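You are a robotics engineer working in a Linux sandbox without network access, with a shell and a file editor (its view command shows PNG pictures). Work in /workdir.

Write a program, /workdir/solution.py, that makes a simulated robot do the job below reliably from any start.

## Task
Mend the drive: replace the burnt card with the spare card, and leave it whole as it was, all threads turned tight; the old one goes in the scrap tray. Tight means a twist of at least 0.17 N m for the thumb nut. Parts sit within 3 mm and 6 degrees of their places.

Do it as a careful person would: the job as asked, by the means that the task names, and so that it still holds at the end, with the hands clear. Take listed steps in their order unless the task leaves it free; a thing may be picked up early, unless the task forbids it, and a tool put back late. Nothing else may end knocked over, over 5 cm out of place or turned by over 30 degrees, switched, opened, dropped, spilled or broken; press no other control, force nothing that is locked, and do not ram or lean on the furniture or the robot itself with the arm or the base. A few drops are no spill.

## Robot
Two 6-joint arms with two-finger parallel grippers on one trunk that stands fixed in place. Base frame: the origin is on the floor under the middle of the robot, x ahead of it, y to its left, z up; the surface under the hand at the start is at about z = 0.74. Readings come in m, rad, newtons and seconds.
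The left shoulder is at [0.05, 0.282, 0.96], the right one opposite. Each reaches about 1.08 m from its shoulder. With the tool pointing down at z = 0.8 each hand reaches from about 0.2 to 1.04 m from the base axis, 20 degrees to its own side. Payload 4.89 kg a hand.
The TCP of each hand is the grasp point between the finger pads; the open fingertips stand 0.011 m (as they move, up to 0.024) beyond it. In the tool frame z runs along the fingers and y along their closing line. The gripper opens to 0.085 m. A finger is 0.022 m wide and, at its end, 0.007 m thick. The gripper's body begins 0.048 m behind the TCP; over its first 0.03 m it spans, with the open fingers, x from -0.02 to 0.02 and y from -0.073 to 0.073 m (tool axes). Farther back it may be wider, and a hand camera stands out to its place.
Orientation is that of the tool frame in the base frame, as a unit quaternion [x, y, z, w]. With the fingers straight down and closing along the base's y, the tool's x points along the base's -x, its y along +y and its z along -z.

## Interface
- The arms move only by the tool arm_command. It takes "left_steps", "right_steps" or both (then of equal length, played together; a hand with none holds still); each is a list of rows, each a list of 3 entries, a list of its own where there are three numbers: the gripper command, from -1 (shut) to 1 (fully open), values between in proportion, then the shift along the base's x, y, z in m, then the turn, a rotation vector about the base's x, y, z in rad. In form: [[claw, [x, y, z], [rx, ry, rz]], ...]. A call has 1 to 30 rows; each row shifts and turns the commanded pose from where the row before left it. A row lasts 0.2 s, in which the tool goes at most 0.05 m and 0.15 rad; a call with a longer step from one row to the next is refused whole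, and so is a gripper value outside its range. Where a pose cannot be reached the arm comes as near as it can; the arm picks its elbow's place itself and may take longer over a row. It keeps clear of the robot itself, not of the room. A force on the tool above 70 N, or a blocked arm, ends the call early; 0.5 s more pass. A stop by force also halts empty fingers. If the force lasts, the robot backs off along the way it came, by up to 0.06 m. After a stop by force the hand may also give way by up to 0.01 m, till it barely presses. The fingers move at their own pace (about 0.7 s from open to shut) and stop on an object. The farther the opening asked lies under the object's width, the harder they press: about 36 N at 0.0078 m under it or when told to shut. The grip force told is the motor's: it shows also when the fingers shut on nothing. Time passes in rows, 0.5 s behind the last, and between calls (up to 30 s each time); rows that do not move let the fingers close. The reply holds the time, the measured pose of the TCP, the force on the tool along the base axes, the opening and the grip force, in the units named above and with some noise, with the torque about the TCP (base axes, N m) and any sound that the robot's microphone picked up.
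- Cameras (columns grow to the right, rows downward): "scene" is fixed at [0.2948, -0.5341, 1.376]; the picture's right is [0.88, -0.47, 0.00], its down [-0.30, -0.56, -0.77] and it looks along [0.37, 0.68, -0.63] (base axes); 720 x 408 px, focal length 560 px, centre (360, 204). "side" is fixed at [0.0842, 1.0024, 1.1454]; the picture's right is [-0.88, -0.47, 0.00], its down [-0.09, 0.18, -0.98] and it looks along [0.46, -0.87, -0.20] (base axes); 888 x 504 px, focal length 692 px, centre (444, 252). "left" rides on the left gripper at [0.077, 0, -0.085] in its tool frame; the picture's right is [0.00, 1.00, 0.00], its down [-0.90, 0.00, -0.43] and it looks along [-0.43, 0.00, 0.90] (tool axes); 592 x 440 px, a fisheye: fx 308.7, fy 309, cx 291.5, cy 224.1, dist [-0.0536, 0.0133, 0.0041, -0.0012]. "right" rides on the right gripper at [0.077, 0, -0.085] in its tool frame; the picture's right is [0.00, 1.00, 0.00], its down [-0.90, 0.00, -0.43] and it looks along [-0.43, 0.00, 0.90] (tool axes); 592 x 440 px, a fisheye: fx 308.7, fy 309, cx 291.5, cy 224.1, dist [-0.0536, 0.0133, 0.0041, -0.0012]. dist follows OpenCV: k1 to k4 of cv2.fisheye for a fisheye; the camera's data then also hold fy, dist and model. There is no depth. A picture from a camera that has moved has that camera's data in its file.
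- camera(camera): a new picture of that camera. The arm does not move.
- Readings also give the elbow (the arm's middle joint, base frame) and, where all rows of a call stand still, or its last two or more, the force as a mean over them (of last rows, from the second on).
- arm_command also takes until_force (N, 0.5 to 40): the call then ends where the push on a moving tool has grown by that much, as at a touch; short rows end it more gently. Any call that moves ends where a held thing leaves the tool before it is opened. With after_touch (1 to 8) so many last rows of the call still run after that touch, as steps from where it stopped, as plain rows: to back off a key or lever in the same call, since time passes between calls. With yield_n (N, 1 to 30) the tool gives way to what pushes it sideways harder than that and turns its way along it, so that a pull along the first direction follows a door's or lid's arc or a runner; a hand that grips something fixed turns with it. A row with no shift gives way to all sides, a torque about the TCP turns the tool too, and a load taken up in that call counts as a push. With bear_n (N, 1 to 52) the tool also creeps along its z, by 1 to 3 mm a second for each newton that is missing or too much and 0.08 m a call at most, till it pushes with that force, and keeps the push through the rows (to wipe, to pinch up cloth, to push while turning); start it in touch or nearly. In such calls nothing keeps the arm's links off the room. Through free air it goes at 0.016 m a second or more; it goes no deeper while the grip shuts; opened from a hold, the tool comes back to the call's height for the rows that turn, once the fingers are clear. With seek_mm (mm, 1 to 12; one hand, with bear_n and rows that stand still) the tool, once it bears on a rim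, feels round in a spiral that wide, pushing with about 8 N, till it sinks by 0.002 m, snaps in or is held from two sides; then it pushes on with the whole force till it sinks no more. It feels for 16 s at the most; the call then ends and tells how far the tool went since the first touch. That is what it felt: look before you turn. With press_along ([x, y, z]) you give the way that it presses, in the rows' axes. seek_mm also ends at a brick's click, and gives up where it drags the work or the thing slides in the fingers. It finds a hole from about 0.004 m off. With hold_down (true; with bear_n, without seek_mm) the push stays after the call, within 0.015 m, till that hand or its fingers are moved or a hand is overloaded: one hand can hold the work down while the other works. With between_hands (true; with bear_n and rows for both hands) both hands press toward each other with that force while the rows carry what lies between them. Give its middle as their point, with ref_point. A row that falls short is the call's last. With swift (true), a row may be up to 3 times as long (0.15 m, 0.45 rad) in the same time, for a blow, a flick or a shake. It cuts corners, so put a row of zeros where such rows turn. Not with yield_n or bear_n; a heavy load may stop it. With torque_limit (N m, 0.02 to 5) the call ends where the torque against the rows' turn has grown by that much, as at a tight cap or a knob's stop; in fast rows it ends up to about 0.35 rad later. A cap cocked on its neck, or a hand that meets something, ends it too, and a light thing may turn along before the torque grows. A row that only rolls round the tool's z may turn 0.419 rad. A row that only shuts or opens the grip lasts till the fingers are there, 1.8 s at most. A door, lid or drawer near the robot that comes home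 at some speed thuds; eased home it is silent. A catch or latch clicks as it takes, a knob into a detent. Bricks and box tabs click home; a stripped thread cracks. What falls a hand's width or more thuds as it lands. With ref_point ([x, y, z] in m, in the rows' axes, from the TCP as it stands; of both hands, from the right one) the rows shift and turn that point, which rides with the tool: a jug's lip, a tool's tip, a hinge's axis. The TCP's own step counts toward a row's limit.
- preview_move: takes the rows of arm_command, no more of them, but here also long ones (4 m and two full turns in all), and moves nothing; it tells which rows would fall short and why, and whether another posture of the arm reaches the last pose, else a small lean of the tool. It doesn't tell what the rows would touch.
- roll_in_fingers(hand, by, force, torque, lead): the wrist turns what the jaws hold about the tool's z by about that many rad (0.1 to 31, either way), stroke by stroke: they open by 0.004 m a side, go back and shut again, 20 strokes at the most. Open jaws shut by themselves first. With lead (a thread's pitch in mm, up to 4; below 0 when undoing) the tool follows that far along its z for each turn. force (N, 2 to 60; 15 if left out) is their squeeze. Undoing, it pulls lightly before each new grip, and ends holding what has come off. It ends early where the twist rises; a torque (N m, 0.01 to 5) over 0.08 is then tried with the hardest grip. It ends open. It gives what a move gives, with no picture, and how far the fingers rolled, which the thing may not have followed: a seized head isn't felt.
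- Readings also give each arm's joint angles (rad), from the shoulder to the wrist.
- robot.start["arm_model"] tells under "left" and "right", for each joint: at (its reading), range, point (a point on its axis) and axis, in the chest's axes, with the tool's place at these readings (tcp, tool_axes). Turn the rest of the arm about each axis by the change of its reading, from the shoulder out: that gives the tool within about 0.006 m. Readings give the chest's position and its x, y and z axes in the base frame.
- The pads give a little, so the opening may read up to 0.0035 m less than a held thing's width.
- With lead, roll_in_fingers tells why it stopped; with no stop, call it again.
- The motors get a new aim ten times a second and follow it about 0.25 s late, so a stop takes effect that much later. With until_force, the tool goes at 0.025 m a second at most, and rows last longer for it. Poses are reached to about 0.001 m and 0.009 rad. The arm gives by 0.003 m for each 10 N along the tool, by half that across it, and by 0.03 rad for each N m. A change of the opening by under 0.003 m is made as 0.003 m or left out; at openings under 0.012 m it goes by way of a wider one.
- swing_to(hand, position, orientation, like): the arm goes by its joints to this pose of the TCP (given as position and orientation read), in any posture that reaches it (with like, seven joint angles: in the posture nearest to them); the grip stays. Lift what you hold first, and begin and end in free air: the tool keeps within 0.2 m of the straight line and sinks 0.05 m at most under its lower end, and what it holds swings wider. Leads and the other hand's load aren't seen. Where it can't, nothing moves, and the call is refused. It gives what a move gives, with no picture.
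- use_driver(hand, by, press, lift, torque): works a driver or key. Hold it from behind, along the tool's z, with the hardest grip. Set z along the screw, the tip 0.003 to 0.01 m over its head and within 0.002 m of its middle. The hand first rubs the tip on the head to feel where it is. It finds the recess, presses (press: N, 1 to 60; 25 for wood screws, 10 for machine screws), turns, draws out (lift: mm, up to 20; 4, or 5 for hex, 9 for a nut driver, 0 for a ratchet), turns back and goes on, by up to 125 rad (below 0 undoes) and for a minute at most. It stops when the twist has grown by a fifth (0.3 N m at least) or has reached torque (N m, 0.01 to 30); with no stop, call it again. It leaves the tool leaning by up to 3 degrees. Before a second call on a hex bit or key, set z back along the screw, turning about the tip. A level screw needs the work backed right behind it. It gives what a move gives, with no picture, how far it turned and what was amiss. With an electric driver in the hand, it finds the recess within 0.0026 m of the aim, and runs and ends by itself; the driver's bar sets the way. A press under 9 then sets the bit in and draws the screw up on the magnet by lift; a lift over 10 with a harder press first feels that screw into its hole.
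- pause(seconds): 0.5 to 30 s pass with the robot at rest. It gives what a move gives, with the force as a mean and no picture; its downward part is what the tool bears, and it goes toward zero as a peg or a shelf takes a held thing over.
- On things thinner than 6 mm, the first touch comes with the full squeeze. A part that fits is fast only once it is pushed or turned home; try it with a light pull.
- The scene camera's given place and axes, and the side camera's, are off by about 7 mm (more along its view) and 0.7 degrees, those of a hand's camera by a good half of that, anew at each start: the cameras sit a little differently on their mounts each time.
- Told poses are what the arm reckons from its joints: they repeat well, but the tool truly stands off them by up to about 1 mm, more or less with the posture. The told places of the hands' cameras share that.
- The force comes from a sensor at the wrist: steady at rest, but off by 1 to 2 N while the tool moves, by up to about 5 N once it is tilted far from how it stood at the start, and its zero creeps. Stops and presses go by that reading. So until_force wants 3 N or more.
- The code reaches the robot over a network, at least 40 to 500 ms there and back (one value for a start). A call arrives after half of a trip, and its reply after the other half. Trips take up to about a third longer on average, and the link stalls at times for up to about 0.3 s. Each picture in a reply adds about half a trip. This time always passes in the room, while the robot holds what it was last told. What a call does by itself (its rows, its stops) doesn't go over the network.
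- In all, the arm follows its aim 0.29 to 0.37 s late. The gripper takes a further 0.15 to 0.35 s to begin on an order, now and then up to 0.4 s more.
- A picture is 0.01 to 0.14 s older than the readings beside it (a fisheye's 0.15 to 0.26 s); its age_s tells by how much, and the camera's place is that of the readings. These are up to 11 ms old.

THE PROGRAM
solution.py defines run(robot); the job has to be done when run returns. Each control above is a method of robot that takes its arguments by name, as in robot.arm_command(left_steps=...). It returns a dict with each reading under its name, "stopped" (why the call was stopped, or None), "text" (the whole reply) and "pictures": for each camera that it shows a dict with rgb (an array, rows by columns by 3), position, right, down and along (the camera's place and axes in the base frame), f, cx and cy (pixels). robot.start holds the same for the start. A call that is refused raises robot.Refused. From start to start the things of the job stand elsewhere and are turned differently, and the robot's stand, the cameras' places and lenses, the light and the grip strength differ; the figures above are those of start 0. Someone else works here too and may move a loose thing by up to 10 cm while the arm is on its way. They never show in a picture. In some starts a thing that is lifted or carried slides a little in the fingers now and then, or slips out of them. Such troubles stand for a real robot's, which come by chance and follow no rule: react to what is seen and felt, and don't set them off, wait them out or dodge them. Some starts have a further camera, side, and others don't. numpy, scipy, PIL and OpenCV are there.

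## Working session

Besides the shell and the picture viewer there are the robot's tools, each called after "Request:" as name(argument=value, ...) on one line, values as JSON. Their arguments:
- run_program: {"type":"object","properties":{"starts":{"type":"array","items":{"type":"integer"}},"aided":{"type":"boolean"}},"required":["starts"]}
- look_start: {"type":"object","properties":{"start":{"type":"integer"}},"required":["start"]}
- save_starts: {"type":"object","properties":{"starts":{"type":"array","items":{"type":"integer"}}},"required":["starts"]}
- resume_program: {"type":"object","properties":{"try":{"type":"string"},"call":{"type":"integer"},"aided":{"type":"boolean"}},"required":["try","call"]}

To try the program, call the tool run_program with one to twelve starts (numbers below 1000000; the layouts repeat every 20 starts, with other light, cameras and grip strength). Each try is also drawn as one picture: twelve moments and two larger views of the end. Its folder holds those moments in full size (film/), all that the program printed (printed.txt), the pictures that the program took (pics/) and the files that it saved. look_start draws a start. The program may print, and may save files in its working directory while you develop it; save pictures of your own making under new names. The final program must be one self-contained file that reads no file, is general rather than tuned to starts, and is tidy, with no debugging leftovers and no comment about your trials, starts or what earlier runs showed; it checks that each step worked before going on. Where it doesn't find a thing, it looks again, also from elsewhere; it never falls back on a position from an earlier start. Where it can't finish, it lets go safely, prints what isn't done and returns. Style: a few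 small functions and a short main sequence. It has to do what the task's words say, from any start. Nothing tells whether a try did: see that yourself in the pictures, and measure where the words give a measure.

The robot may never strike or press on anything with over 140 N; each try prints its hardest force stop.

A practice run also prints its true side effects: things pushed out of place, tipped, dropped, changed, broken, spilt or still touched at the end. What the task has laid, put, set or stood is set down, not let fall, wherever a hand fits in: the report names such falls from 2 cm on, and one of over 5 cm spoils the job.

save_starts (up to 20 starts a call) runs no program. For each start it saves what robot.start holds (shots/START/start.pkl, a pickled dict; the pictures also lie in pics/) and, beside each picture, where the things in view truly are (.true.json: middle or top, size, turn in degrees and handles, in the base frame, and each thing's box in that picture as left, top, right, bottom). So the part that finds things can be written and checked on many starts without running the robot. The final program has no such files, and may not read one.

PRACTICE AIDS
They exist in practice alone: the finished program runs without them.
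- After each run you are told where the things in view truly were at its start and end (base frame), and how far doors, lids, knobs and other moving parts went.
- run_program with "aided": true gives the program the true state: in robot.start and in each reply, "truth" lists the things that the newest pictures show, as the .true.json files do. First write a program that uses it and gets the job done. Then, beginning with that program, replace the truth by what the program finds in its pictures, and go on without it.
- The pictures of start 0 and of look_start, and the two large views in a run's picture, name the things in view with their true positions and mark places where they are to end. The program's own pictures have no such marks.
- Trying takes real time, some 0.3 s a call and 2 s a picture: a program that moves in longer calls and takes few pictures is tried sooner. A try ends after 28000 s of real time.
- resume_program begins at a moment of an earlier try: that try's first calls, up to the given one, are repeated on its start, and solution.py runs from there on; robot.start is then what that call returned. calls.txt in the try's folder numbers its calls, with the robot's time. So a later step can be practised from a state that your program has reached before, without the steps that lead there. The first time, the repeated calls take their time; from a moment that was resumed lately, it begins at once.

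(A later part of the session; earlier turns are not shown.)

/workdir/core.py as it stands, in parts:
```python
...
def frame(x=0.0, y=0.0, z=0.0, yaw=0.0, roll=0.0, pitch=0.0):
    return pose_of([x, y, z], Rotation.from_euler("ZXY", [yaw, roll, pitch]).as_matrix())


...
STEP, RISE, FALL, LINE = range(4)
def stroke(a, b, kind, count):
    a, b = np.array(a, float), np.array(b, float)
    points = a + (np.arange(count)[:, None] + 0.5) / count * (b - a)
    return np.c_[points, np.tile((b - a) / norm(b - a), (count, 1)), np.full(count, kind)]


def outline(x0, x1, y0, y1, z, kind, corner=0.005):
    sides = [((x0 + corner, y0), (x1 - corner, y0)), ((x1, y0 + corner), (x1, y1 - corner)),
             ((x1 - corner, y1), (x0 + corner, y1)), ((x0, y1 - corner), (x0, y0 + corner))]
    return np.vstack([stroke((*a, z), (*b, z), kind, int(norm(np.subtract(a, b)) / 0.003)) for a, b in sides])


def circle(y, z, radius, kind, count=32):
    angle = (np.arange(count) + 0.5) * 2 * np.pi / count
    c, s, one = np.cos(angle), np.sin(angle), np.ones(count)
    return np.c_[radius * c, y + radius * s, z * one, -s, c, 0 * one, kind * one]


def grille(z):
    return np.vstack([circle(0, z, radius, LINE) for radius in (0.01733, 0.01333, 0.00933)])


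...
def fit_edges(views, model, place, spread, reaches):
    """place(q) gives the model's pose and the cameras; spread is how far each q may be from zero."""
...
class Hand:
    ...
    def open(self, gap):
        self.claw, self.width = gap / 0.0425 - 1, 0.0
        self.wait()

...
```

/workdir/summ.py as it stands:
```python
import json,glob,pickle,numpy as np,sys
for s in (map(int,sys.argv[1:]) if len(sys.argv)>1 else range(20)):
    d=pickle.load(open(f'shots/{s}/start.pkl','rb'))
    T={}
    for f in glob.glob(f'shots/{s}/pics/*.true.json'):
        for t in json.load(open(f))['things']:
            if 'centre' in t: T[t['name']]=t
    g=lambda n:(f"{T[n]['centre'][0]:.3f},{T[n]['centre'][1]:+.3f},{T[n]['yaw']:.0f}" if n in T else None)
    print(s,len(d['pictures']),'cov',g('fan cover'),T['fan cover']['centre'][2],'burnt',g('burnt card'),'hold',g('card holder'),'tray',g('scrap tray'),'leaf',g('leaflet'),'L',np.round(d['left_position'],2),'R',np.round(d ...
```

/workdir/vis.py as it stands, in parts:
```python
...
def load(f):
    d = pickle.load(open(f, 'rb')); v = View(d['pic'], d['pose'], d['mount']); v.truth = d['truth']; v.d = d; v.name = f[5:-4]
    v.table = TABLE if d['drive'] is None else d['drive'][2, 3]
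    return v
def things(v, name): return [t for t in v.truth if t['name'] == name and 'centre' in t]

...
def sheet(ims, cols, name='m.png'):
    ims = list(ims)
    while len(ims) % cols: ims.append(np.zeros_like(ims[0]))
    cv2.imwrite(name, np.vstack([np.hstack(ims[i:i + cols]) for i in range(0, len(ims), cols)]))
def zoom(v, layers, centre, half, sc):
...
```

View /workdir/m.png

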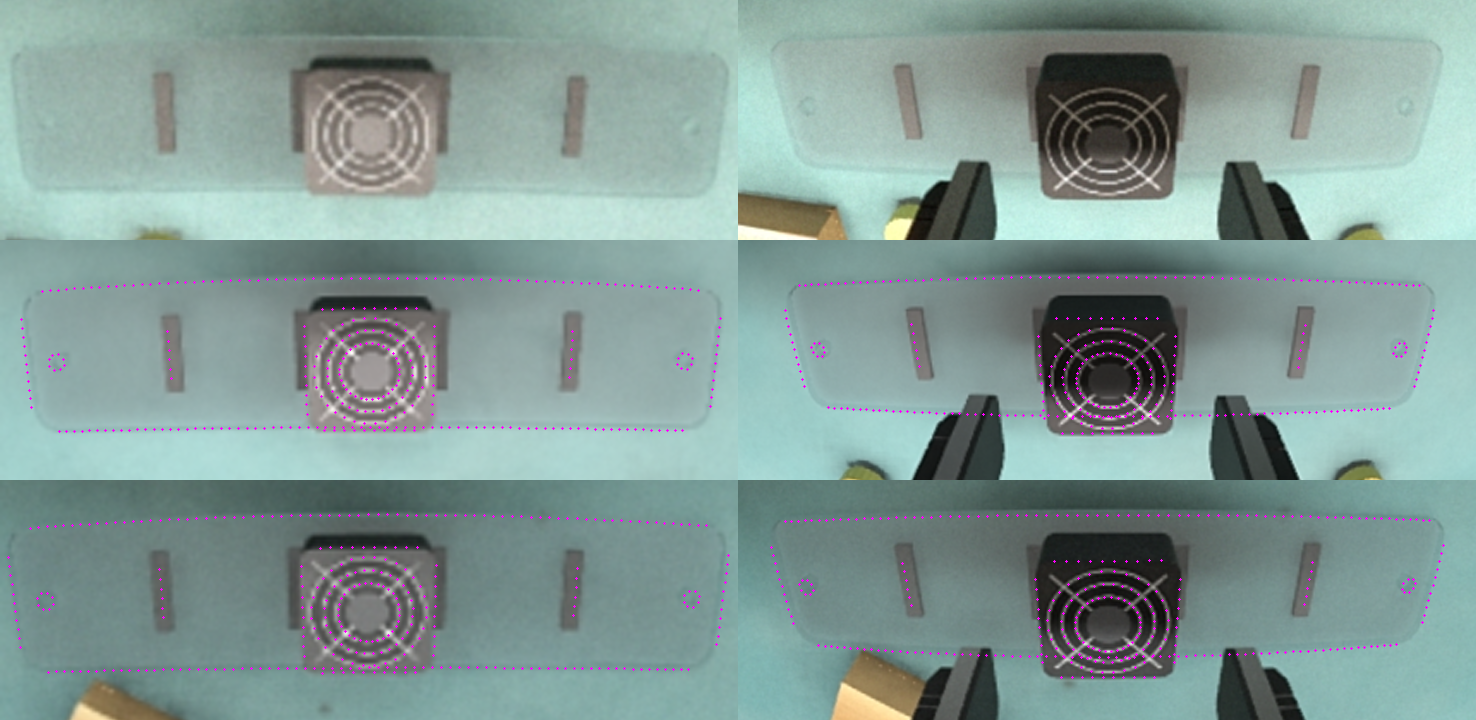

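```bash
cd /workdir && grep -h -B1 "tight" runs/014_start2[2-7]/log.txt | grep -v '^--' | cut -c1-130; grep -h -E "in tray|pushed|SEEK|insert spare" runs/014_start2[2-6]/log.txt | sed 's/stopped in row.*measured one//' | cut -c1-130; cat > u5.py <<'EOF'
from vis import *
ims = []
for s in (22, 23, 25, 26):
    v = load(f'runs/014_start{s}/27_l_scrap.pkl'); t = things(v, 'burnt card')[0]; print(t)
    ims.append(zoom(v, [], t['centre'], 45, 4))
for s in (22, 23, 25, 26):
    v = load(f'runs/014_start{s}/30_r_fetch.pkl'); t = things(v, 'spare card')[0]
    ims.append(zoom(v, [], t['centre'], 60, 364 / 121))
for s in (22, 23, 25, 26):
    v = load(f'runs/014_start{s}/22_l_scrap.pkl'); t = things(v, 'burnt card')[0]
    ims.append(zoom(v, [], np.add(t['centre'], [0, 0.023, 0]), 60, 364 / 121))
sheet(ims, 4)
EOF
python u5.py
```

```text
546 stroke 37.9 -0.1 [-0.1  0.6  0.4] [-0.07 -0.01 -0.23] True
555 tight True 0.01 [-0.02 -0.01 -0.09] -0.33116968483047193
677 stroke 37.9 -0.1 [0.  0.3 0. ] [ 0.    0.02 -0.22] True
686 tight True 0.02 [-0.11 -0.03  0.  ] -0.308362060743514
553 stroke 37.7 0.4 [ 0.7 -0.9 -0.2] [-0.02  0.02 -0.06] True
563 tight True 0.01 [ 0.    0.01 -0.14] -0.38389255587403337
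682 stroke 37.9 0.7 [-0.4 -0.2 -0.6] [ 0.01 -0.04 -0.25] True
690 tight True -0.01 [ 0.02  0.08 -0.06] -0.3082862122200618
582 stroke 37.9 0.9 [-0.3 -0.1  0.4] [ 0.05 -0.05 -0.22] True
589 tight True 0.01 [ 0.   -0.1  -0.22] -0.016384306742690757
548 stroke 37.9 0.2 [-0.3 -0.8  0.8] [ 0.07 -0.04 -0.07] True
559 tight True -0.01 [ 0.14 -0.04 -0.16] -0.2755941473475725
684 stroke 38.0 0.2 [ 0.3 -1.4  0.6] [ 0.17  0.05 -0.19] True
692 tight True 0.05 [ 0.1  -0.05 -0.1 ] -0.10578797992804256
599 stroke 38.0 0.5 [ 0.2  0.  -0.7] [ 0.02  0.06 -0.1 ] True
610 tight True -0.02 [-0.11  0.05 -0.26] -0.32054749923571
736 stroke 38.0 0.2 [-0.1  0.3  0.1] [-0.16 -0.1  -0.04] True
748 tight True -0.02 [ 0.01  0.07 -0.12] -0.3917816173516724
587 stroke 38.0 0.5 [ 0.5  1.  -0.3] [-0.22 -0.09  0.03] True
599 tight True 0.01 [ 0.    0.06 -0.12] -0.3811468168882046
728 stroke 38.0 0.0 [-1.1 -0.9  0.3] [ 0.11 -0.09 -0.09] True
739 tight True 0.01 [ 0.05  0.07 -0.15] -0.29429660420049375
339 in tray 0.0026 [0.4 0.7 0.8]
374 insert spare card 6.9 [1.  0.  0.5] [0.01 0.05 0.  ]
386 SEEK 2.1  [ 0.2 -0.3  2.1  0.   0.   5.5]
389 pushed 0.9 [0.2 0.  1. ] None
342 in tray -0.0016 [0.  1.8 2. ]
378 insert spare card 5.6 [ 0.1  0.5 -0.2] [-0.09 -0.06  0.01]
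391 SEEK 0.7  [  0.1  -0.    0.7   8.5 -14.1  14.1]
394 pushed -0.5 [ 0.2  0.9 -0.4] None
368 in tray -0.0004 [1.1 0.  0. ]
409 insert spare card 4.4 [ 1.5  1.1 -1.1] [-0.07  0.07 -0.01]
412 pushed 0.0 [0.  0.  0.7] snap
343 in tray -0.0 [ 0.2 -0.3  0.8]
379 insert spare card 5.1 [-0.1 -0.1 -0.3] [0.02 0.04 0.1 ]
385 SEEK 3.2  [ -0.   -0.3   3.2  18.4 -15.5  -1.8]
388 pushed 1.0 [ 0.1 -0.5  1.7] snap
374 in tray -0.0012 [ 0.3  0.3 -0.1]
414 insert spare card 6.5 [ 0.7 -0.3 -0.1] [-0.02  0.03 -0.01]
427 SEEK 3.0  [  0.1  -0.9   3.   -0.  -22.6 -10.8]
430 pushed 0.3 [0.5 0.  0. ] snap
{'name': 'burnt card', 'centre': [0.692, 0.232, 0.75], 'size': [0.04, 0.012, 0.052], 'yaw': -178.0, 'tilt': 90, 'foot_top_z': [0.744, 0.756]}
{'name': 'burnt card', 'centre': [0.674, 0.252, 0.75], 'size': [0.04, 0.012, 0.052], 'yaw': 176.0, 'tilt': 90, 'foot_top_z': [0.744, 0.756]}
{'name': 'burnt card', 'centre': [0.592, 0.178, 0.75], 'size': [0.04, 0.012, 0.052], 'yaw': 173.0, 'tilt': 90, 'foot_top_z': [0.744, 0.756]}
{'name': 'burnt card', 'centre': [0.591, 0.23, 0.75], 'size': [0.04, 0.012, 0.052], 'yaw': 172.0, 'tilt': 90, 'foot_top_z': [0.744, 0.756]}
```

View /workdir/m.png

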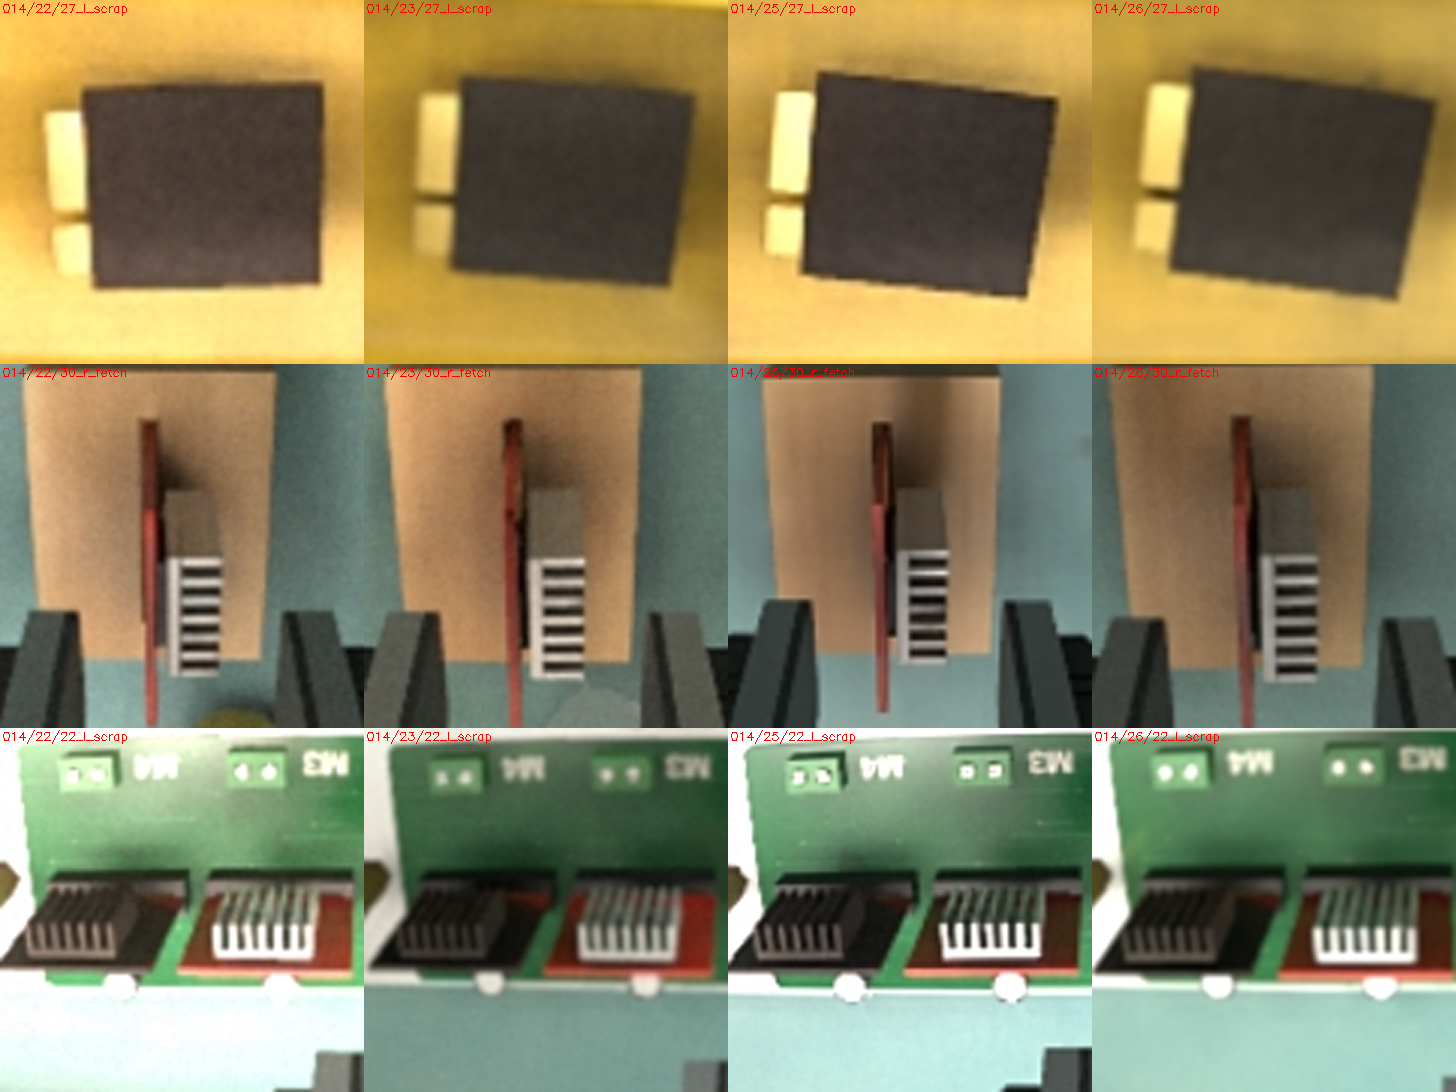

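```bash
cd /workdir && ls runs/014_start{21,29,35}/*_run.pkl; cat > u6.py <<'EOF'
from vis import *
ims = []
for f in sorted(glob.glob('runs/014_start21/*_run.pkl') + glob.glob('runs/014_start35/*_run.pkl')) + ['runs/014_start22/43_r_fetch.pkl', 'runs/014_start23/43_r_fetch.pkl', 'runs/014_start22/42_r_fetch.pkl', 'runs/014_start25/14_r_park.pkl']:
    v = load(f); T = things(v, 'thumb nut')
    if not T: continue
    t = min(T, key=lambda t: (-t['tilt'], norm(np.array(t['centre']) - v.hand_pose[:3, 3]))); print(f, t, v.camera[:3, 3])
    ims.append(zoom(v, [], t['centre'], 30, 6))
sheet(ims, 4)
EOF
python u6.py
```

```text
runs/014_start21/13_r_run.pkl
runs/014_start21/14_r_run.pkl
runs/014_start29/16_r_run.pkl
runs/014_start29/17_r_run.pkl
runs/014_start35/16_r_run.pkl
runs/014_start35/17_r_run.pkl
runs/014_start21/13_r_run.pkl {'name': 'thumb nut', 'centre': [0.434, 0.013, 0.746], 'size': [0.024, 0.024, 0.013], 'yaw': 177.0, 'tilt': 180, 'foot_top_z': [0.74, 0.753]} [ 0.52 -0.07  0.97]
runs/014_start21/14_r_run.pkl {'name': 'thumb nut', 'centre': [0.434, 0.013, 0.746], 'size': [0.024, 0.024, 0.013], 'yaw': 177.0, 'tilt': 180, 'foot_top_z': [0.74, 0.753]} [ 0.52 -0.07  1.03]
runs/014_start35/16_r_run.pkl {'name': 'thumb nut', 'centre': [0.608, 0.008, 0.831], 'size': [0.024, 0.024, 0.013], 'yaw': -39.0, 'tilt': 26, 'foot_top_z': [0.82, 0.842]} [ 0.65 -0.05  0.96]
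runs/014_start35/17_r_run.pkl {'name': 'thumb nut', 'centre': [0.608, 0.008, 0.831], 'size': [0.024, 0.024, 0.013], 'yaw': -39.0, 'tilt': 26, 'foot_top_z': [0.82, 0.842]} [ 0.65 -0.05  1.03]
runs/014_start22/43_r_fetch.pkl {'name': 'thumb nut', 'centre': [0.593, -0.074, 0.746], 'size': [0.024, 0.024, 0.013], 'yaw': -65.0, 'tilt': 0, 'foot_top_z': [0.74, 0.753]} [ 0.52 -0.07  0.89]
runs/014_start23/43_r_fetch.pkl {'name': 'thumb nut', 'centre': [0.547, -0.028, 0.746], 'size': [0.024, 0.024, 0.013], 'yaw': -67.0, 'tilt': 0, 'foot_top_z': [0.74, 0.753]} [ 0.47 -0.02  0.89]
runs/014_start22/42_r_fetch.pkl {'name': 'thumb nut', 'centre': [0.593, -0.074, 0.746], 'size': [0.024, 0.024, 0.013], 'yaw': -65.0, 'tilt': 0, 'foot_top_z': [0.74, 0.753]} [ 0.52 -0.07  1.02]
runs/014_start25/14_r_park.pkl {'name': 'thumb nut', 'centre': [0.509, -0.16, 0.746], 'size': [0.024, 0.024, 0.013], 'yaw': -65.0, 'tilt': 0, 'foot_top_z': [0.74, 0.753]} [ 0.51 -0.24  0.91]
```

View /workdir/m.png

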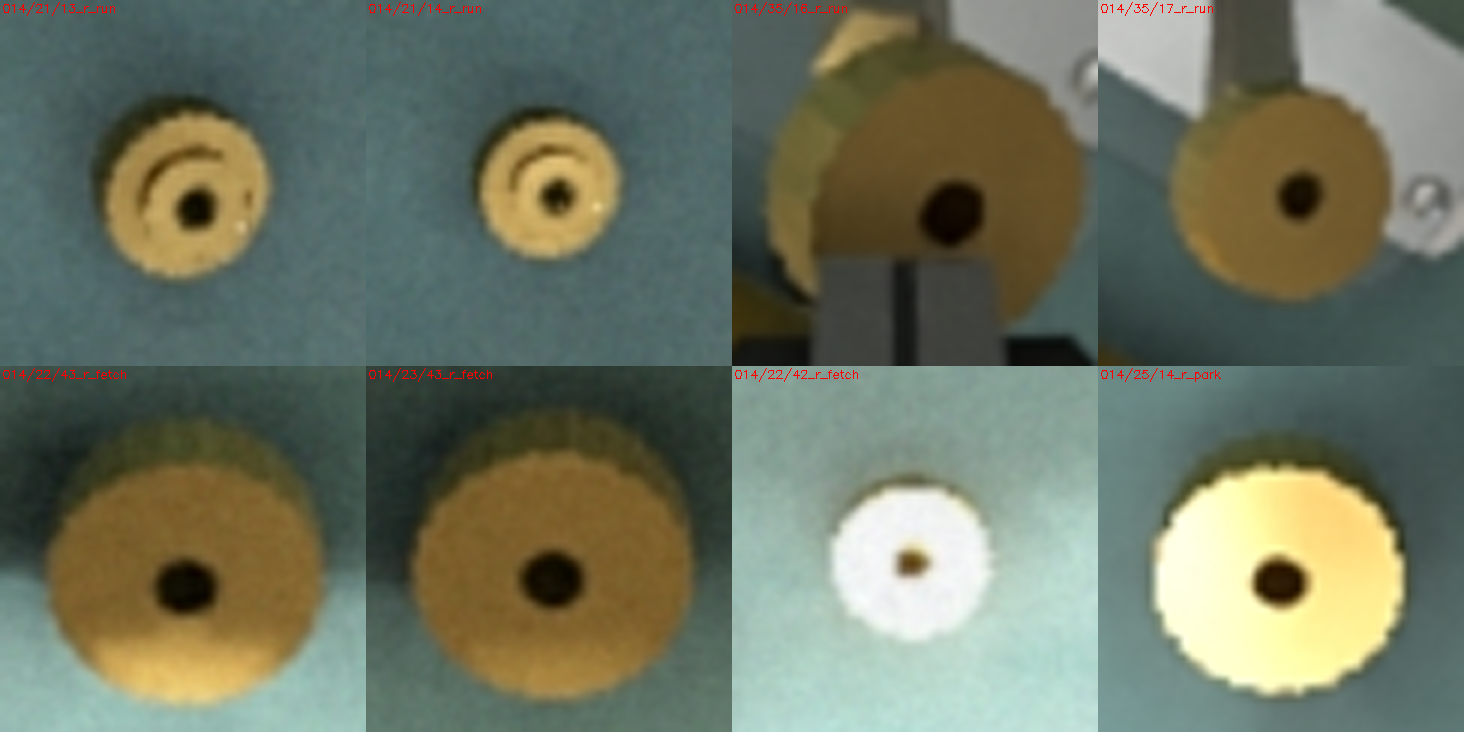

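```bash
cd /workdir && cp core.py core_v1.py && cat > u7.py <<'EOF'
from vis import *
HOLDER = outline(-0.022, 0.022, -0.03, 0.03, 0.018, STEP, 0.002)
def fins(z, p): return np.vstack([stroke((-0.0105, k * p, z), (-0.006, k * p, z), LINE, 3) for k in range(-3, 4)])
res = []
for s in (22, 23, 24, 25, 26, 27, 30, 36, 37):
    fs = sorted(glob.glob(f'runs/014_start{s}/*_r_fetch.pkl'))[:2]; V = [load(f) for f in fs]; t = things(V[1], 'spare card')[0]; h = things(V[1], 'card holder')[0]
    rough = frame(*h['centre'][:2], V[0].table + 0.004, np.radians(t['yaw'] + 90))
    q, sh = fit_edges(V, HOLDER, lambda q: (rough @ frame(*q), [v.camera for v in V]), np.array([0.005] * 3 + [0.1]), (4, 2.5, 1.5))
    pose = rough @ frame(*q); out = [s, q * 1000, round(sh, 2)]
    for p in (0.0034, 0.0035):
        q2, sh = fit_edges(V, fins(0.0485, p), lambda q: (pose @ frame(0, *q), [v.camera for v in V]), np.array([0.002] * 2), (2.5, 1.5, 1.5)); out += [q2 * 1000, round(sh, 2)]
    q2, sh = fit_edges(V, stroke((0, -0.02, 0.0515), (0, 0.02, 0.0515), STEP, 12) + [0.0008, 0, 0, 0, 0, 0, 0], lambda q: (pose @ frame(*q), [v.camera for v in V]), np.array([0.002]), (1.5, 1.5)); out += [q2 * 1000, round(sh, 2)]
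    print(*out)
for s in (22, 23, 25, 26, 27, 37):
    fs = sorted(glob.glob(f'runs/014_start{s}/*_r_fetch.pkl')); V = [load(f) for f in fs[4:6]]; t = things(V[1], 'fan cover')[0]
    rough = frame(*t['centre'][:2], V[0].table, np.radians(t['yaw'] + 90)); out = [s]
    for name, m in (('grille', grille(0.0274)), ('fan', outline(-0.02, 0.02, -0.02, 0.02, 0.0264, STEP, 0.004)), ('bars', np.vstack([outline(-0.013, 0.013, y - 0.003, y + 0.003, 0.004, STEP, 0.001) for y in (-0.069, 0.069)]))):
        q, sh = fit_edges(V, m, lambda q: (rough @ frame(*q), [v.camera for v in V]), np.array([0.005] * 3 + [0.1]), (4, 2.5, 1.5)); out += [name, q * 1000, round(sh, 2)]
    V = [load(f) for f in fs[8:10]]; t = min(things(V[1], 'thumb nut'), key=lambda t: norm(t['centre'] - V[1].hand_pose[:3, 3])); rough = frame(*t['centre'][:2], V[0].table)
    for name, m in (('rim', circle(0, 0.013, 0.0118, STEP)), ('bore', circle(0, 0.013, 0.0025, STEP, 12))):
        q, sh = fit_edges(V, m, lambda q: (rough @ frame(*q), [v.camera for v in V]), np.array([0.005] * 3), (3, 2.5, 1.5)); out += [name, q * 1000, round(sh, 2)]
    print(*out)
EOF
python u7.py
```

```text
22 [ 0.87  0.68 -0.48 -3.29] 0.97 [-0.01  0.83] 1.0 [0.25 0.35] 1.0 [-0.1] 0.42
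23 [-0.3   0.53 -0.39 -0.98] 0.98 [-0.34  1.46] 1.0 [-0.11  1.  ] 0.95 [-0.92] 0.79
24 [ 0.19 -0.1  -0.94 -7.52] 0.94 [0.08 0.66] 1.0 [0.34 0.23] 1.0 [0.09] 0.54
25 [-0.29  0.97 -0.77  2.79] 0.85 [-1.06  2.74] 1.0 [-0.82  2.25] 0.93 [0.03] 0.54
26 [-0.11  0.98 -0.48  7.94] 0.91 [-0.29  1.47] 1.0 [-0.08  1.1 ] 1.0 [-0.01] 0.42
27 [-0.06 -0.15 -0.25  3.97] 0.93 [0.32 0.27] 1.0 [ 0.54 -0.14] 1.0 [0.12] 0.25
30 [-0.37  0.06 -0.96  4.8 ] 0.88 [-0.24  1.69] 1.0 [-0.    1.27] 1.0 [-0.51] 0.62
36 [ 0.35 -0.13 -0.08 -3.2 ] 0.95 [-0.09  1.13] 1.0 [0.11 0.74] 1.0 [-0.25] 0.54
37 [-0.44 -0.04 -0.41  6.97] 0.93 [-0.21  1.28] 0.88 [-0.08  1.11] 0.93 [0.28] 0.5
22 grille [  0.66  -0.35  -0.25 -40.44] 0.98 fan [ 0.64 -0.34  0.42 -0.74] 0.89 bars [-0.79  0.17 -2.8   1.71] 0.65 rim [ 0.46  0.11 -0.63] 0.84 bore [-0.3   0.15  0.83] 0.75
23 grille [ 0.07  0.74 -0.51  0.11] 0.89 fan [ 0.11  0.72 -0.09 -0.34] 0.85 bars [ 1.34  0.09 -2.44 -2.98] 0.74 rim [ 0.14  0.45 -1.25] 0.92 bore [ 0.82  0.45 -2.34] 0.96
25 grille [ -0.08   0.67   0.47 113.95] 1.0 fan [0.46 0.69 0.36 2.47] 0.96 bars [ 0.62  0.53 -1.56 -5.96] 0.68 rim [ 0.58  1.01 -0.36] 0.88 bore [-0.44  1.02  1.71] 0.88
26 grille [-0.22  0.07  0.01 87.65] 0.99 fan [ 0.03  0.05  0.3  -4.04] 0.89 bars [-0.46  0.09 -1.41 17.34] 0.65 rim [ 0.15  0.55 -0.01] 0.95 bore [-0.33  0.56  1.07] 1.0
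27 grille [ 0.14 -0.07 -0.77  0.08] 1.0 fan [ 0.03 -0.05  0.16 -3.59] 0.86 bars [ 1.05 -0.11 -1.58 -1.55] 0.68 rim [ 1.12  0.25 -1.28] 0.58 bore [-1.29  0.4   3.06] 0.79
37 grille [ 0.2  -0.03 -0.69 -0.27] 0.94 fan [ 0.27 -0.01 -0.04  0.18] 0.79 bars [ 1.74 -0.66 -2.46 -1.56] 0.69 rim [ 0.12 -0.31 -0.51] 0.98 bore [-0.7  -0.25  1.14] 0.92
```

View /workdir/start0/pics/000_scene.png

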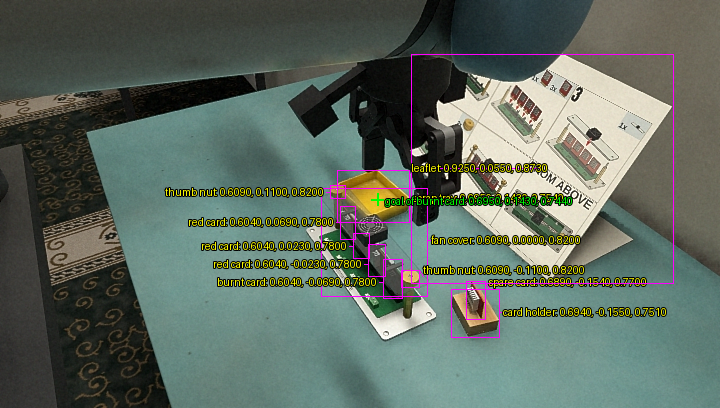

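```bash
cd /workdir && python summ.py | cut -c1-170; python - <<'EOF'
import json,glob
for t in json.load(open(glob.glob('/workdir/shots/0/pics/*scene.true.json')[0]))['things']:
    if t['name']=='leaflet': print(t)
EOF
```

```text
0 4 cov 0.609,+0.000,-90 0.82 burnt 0.604,-0.069,-90 hold 0.694,-0.155,-103 tray 0.695,+0.143,94 leaf 0.925,+0.055,-88 L [0.68 0.24 1.03] R [ 0.53 -0.19  1.06] 308.7 (440
1 4 cov 0.609,+0.100,-90 0.82 burnt 0.604,+0.031,-90 hold 0.497,-0.076,-115 tray 0.651,+0.291,-38 leaf 0.942,+0.201,-84 L [0.65 0.35 1.1 ] R [ 0.55 -0.11  1.1 ] 308.7 (44
2 4 cov 0.709,+0.000,-90 0.82 burnt 0.704,-0.069,-90 hold 0.610,-0.144,-91 tray 0.694,+0.230,-90 leaf 0.888,-0.046,-89 L [0.53 0.17 1.11] R [ 0.59 -0.2   1.09] 308.7 (440
3 4 cov 0.659,+0.050,-90 0.82 burnt 0.654,-0.019,-90 hold 0.546,-0.103,-59 tray 0.677,+0.248,88 leaf None L [0.5  0.26 1.12] R [ 0.53 -0.19  1.1 ] 308.7 (440, 592, 3)
4 4 cov 0.659,+0.000,-90 0.82 burnt 0.654,-0.069,-90 hold 0.621,-0.207,-91 tray 0.644,+0.230,-90 leaf 0.905,+0.029,-101 L [0.6  0.23 1.06] R [ 0.6  -0.28  1.07] 308.7 (44
5 4 cov 0.609,-0.050,-90 0.82 burnt 0.604,-0.119,-90 hold 0.659,-0.268,-94 tray 0.594,+0.180,-90 leaf 0.840,-0.111,-83 L [0.57 0.23 1.02] R [ 0.62 -0.28  1.12] 308.7 (440
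6 4 cov 0.609,+0.000,-90 0.82 burnt 0.604,-0.069,-90 hold 0.725,-0.180,-66 tray 0.594,+0.230,-90 leaf None L [0.58 0.25 1.11] R [ 0.53 -0.18  1.07] 308.7 (440, 592, 3)
7 4 cov 0.609,+0.000,-90 0.82 burnt 0.604,-0.069,-90 hold 0.515,-0.176,-59 tray 0.617,+0.203,159 leaf None L [0.51 0.22 1.12] R [ 0.64 -0.31  1.07] 308.7 (440, 592, 3)
8 4 cov 0.609,-0.050,-90 0.82 burnt 0.604,-0.119,-90 hold 0.630,-0.234,-92 tray 0.614,+0.145,-164 leaf 0.901,-0.043,-75 L [0.6  0.12 1.02] R [ 0.62 -0.34  1.09] 308.7 (44
9 4 cov 0.559,-0.050,-90 0.82 burnt 0.554,-0.119,-90 hold 0.428,-0.174,-98 tray 0.544,+0.180,-90 leaf 0.784,-0.022,-107 L [0.57 0.2  1.07] R [ 0.69 -0.36  1.02] 308.7 (44
10 4 cov 0.609,-0.050,-90 0.82 burnt 0.604,-0.119,-90 hold 0.458,-0.273,-111 tray 0.650,+0.138,-15 leaf 0.893,-0.141,-82 L [0.55 0.1  1.12] R [ 0.63 -0.37  1.04] 308.7 (4
11 4 cov 0.609,+0.000,-90 0.82 burnt 0.604,-0.069,-90 hold 0.598,-0.222,-85 tray 0.594,+0.230,-90 leaf 0.853,+0.125,-92 L [0.58 0.29 1.07] R [ 0.55 -0.32  1.09] 308.7 (44
12 4 cov 0.609,+0.050,-90 0.82 burnt 0.604,-0.019,-90 hold 0.567,-0.169,-85 tray 0.594,+0.280,-90 leaf 0.879,+0.115,-82 L [0.63 0.28 1.12] R [ 0.67 -0.2   1.03] 308.7 (44
13 4 cov 0.609,+0.050,-90 0.82 burnt 0.604,-0.019,-90 hold 0.581,-0.144,-72 tray 0.706,-0.016,177 leaf None L [0.66 0.31 1.02] R [ 0.51 -0.23  1.1 ] 308.7 (440, 592, 3)
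14 4 cov 0.609,+0.000,-90 0.82 burnt 0.604,-0.069,-90 hold 0.612,-0.195,-121 tray 0.631,+0.204,-32 leaf None L [0.6  0.29 1.12] R [ 0.54 -0.32  1.04] 308.7 (440, 592, 3)
15 4 cov 0.609,-0.100,-90 0.82 burnt 0.604,-0.169,-90 hold 0.649,-0.336,-127 tray 0.594,+0.130,-90 leaf 0.842,+0.007,-87 L [0.56 0.07 1.1 ] R [ 0.56 -0.33  1.12] 308.7 (4
16 4 cov 0.609,-0.050,-90 0.82 burnt 0.604,-0.119,-90 hold 0.708,-0.128,-97 tray 0.584,+0.148,-170 leaf 0.881,+0.059,-95 L [0.56 0.21 1.08] R [ 0.59 -0.3   1.11] 308.7 (4
17 4 cov 0.609,+0.050,-90 0.82 burnt 0.604,-0.019,-90 hold 0.453,-0.032,-120 tray 0.614,+0.252,-158 leaf 0.845,+0.010,-92 L [0.65 0.32 1.06] R [ 0.54 -0.17  1.06] 308.7 (
18 4 cov 0.659,+0.000,-90 0.82 burnt 0.654,-0.069,-90 hold 0.563,-0.189,-86 tray 0.644,+0.230,-90 leaf 0.912,+0.009,-73 L [0.61 0.25 1.03] R [ 0.52 -0.2   1.11] 308.7 (44
19 4 cov 0.659,+0.000,-90 0.82 burnt 0.654,-0.069,-90 hold 0.502,-0.169,-99 tray 0.714,+0.189,-1 leaf None L [0.53 0.19 1.04] R [ 0.51 -0.24  1.09] 308.7 (440, 592, 3)
{'name': 'leaflet', 'centre': [0.925, 0.055, 0.873], 'size': [0.42, 0.193, 0.265], 'yaw': -88.0, 'tilt': 0, 'foot_top_z': [0.74, 1.005], 'box': [411, 54, 673, 283]}
```

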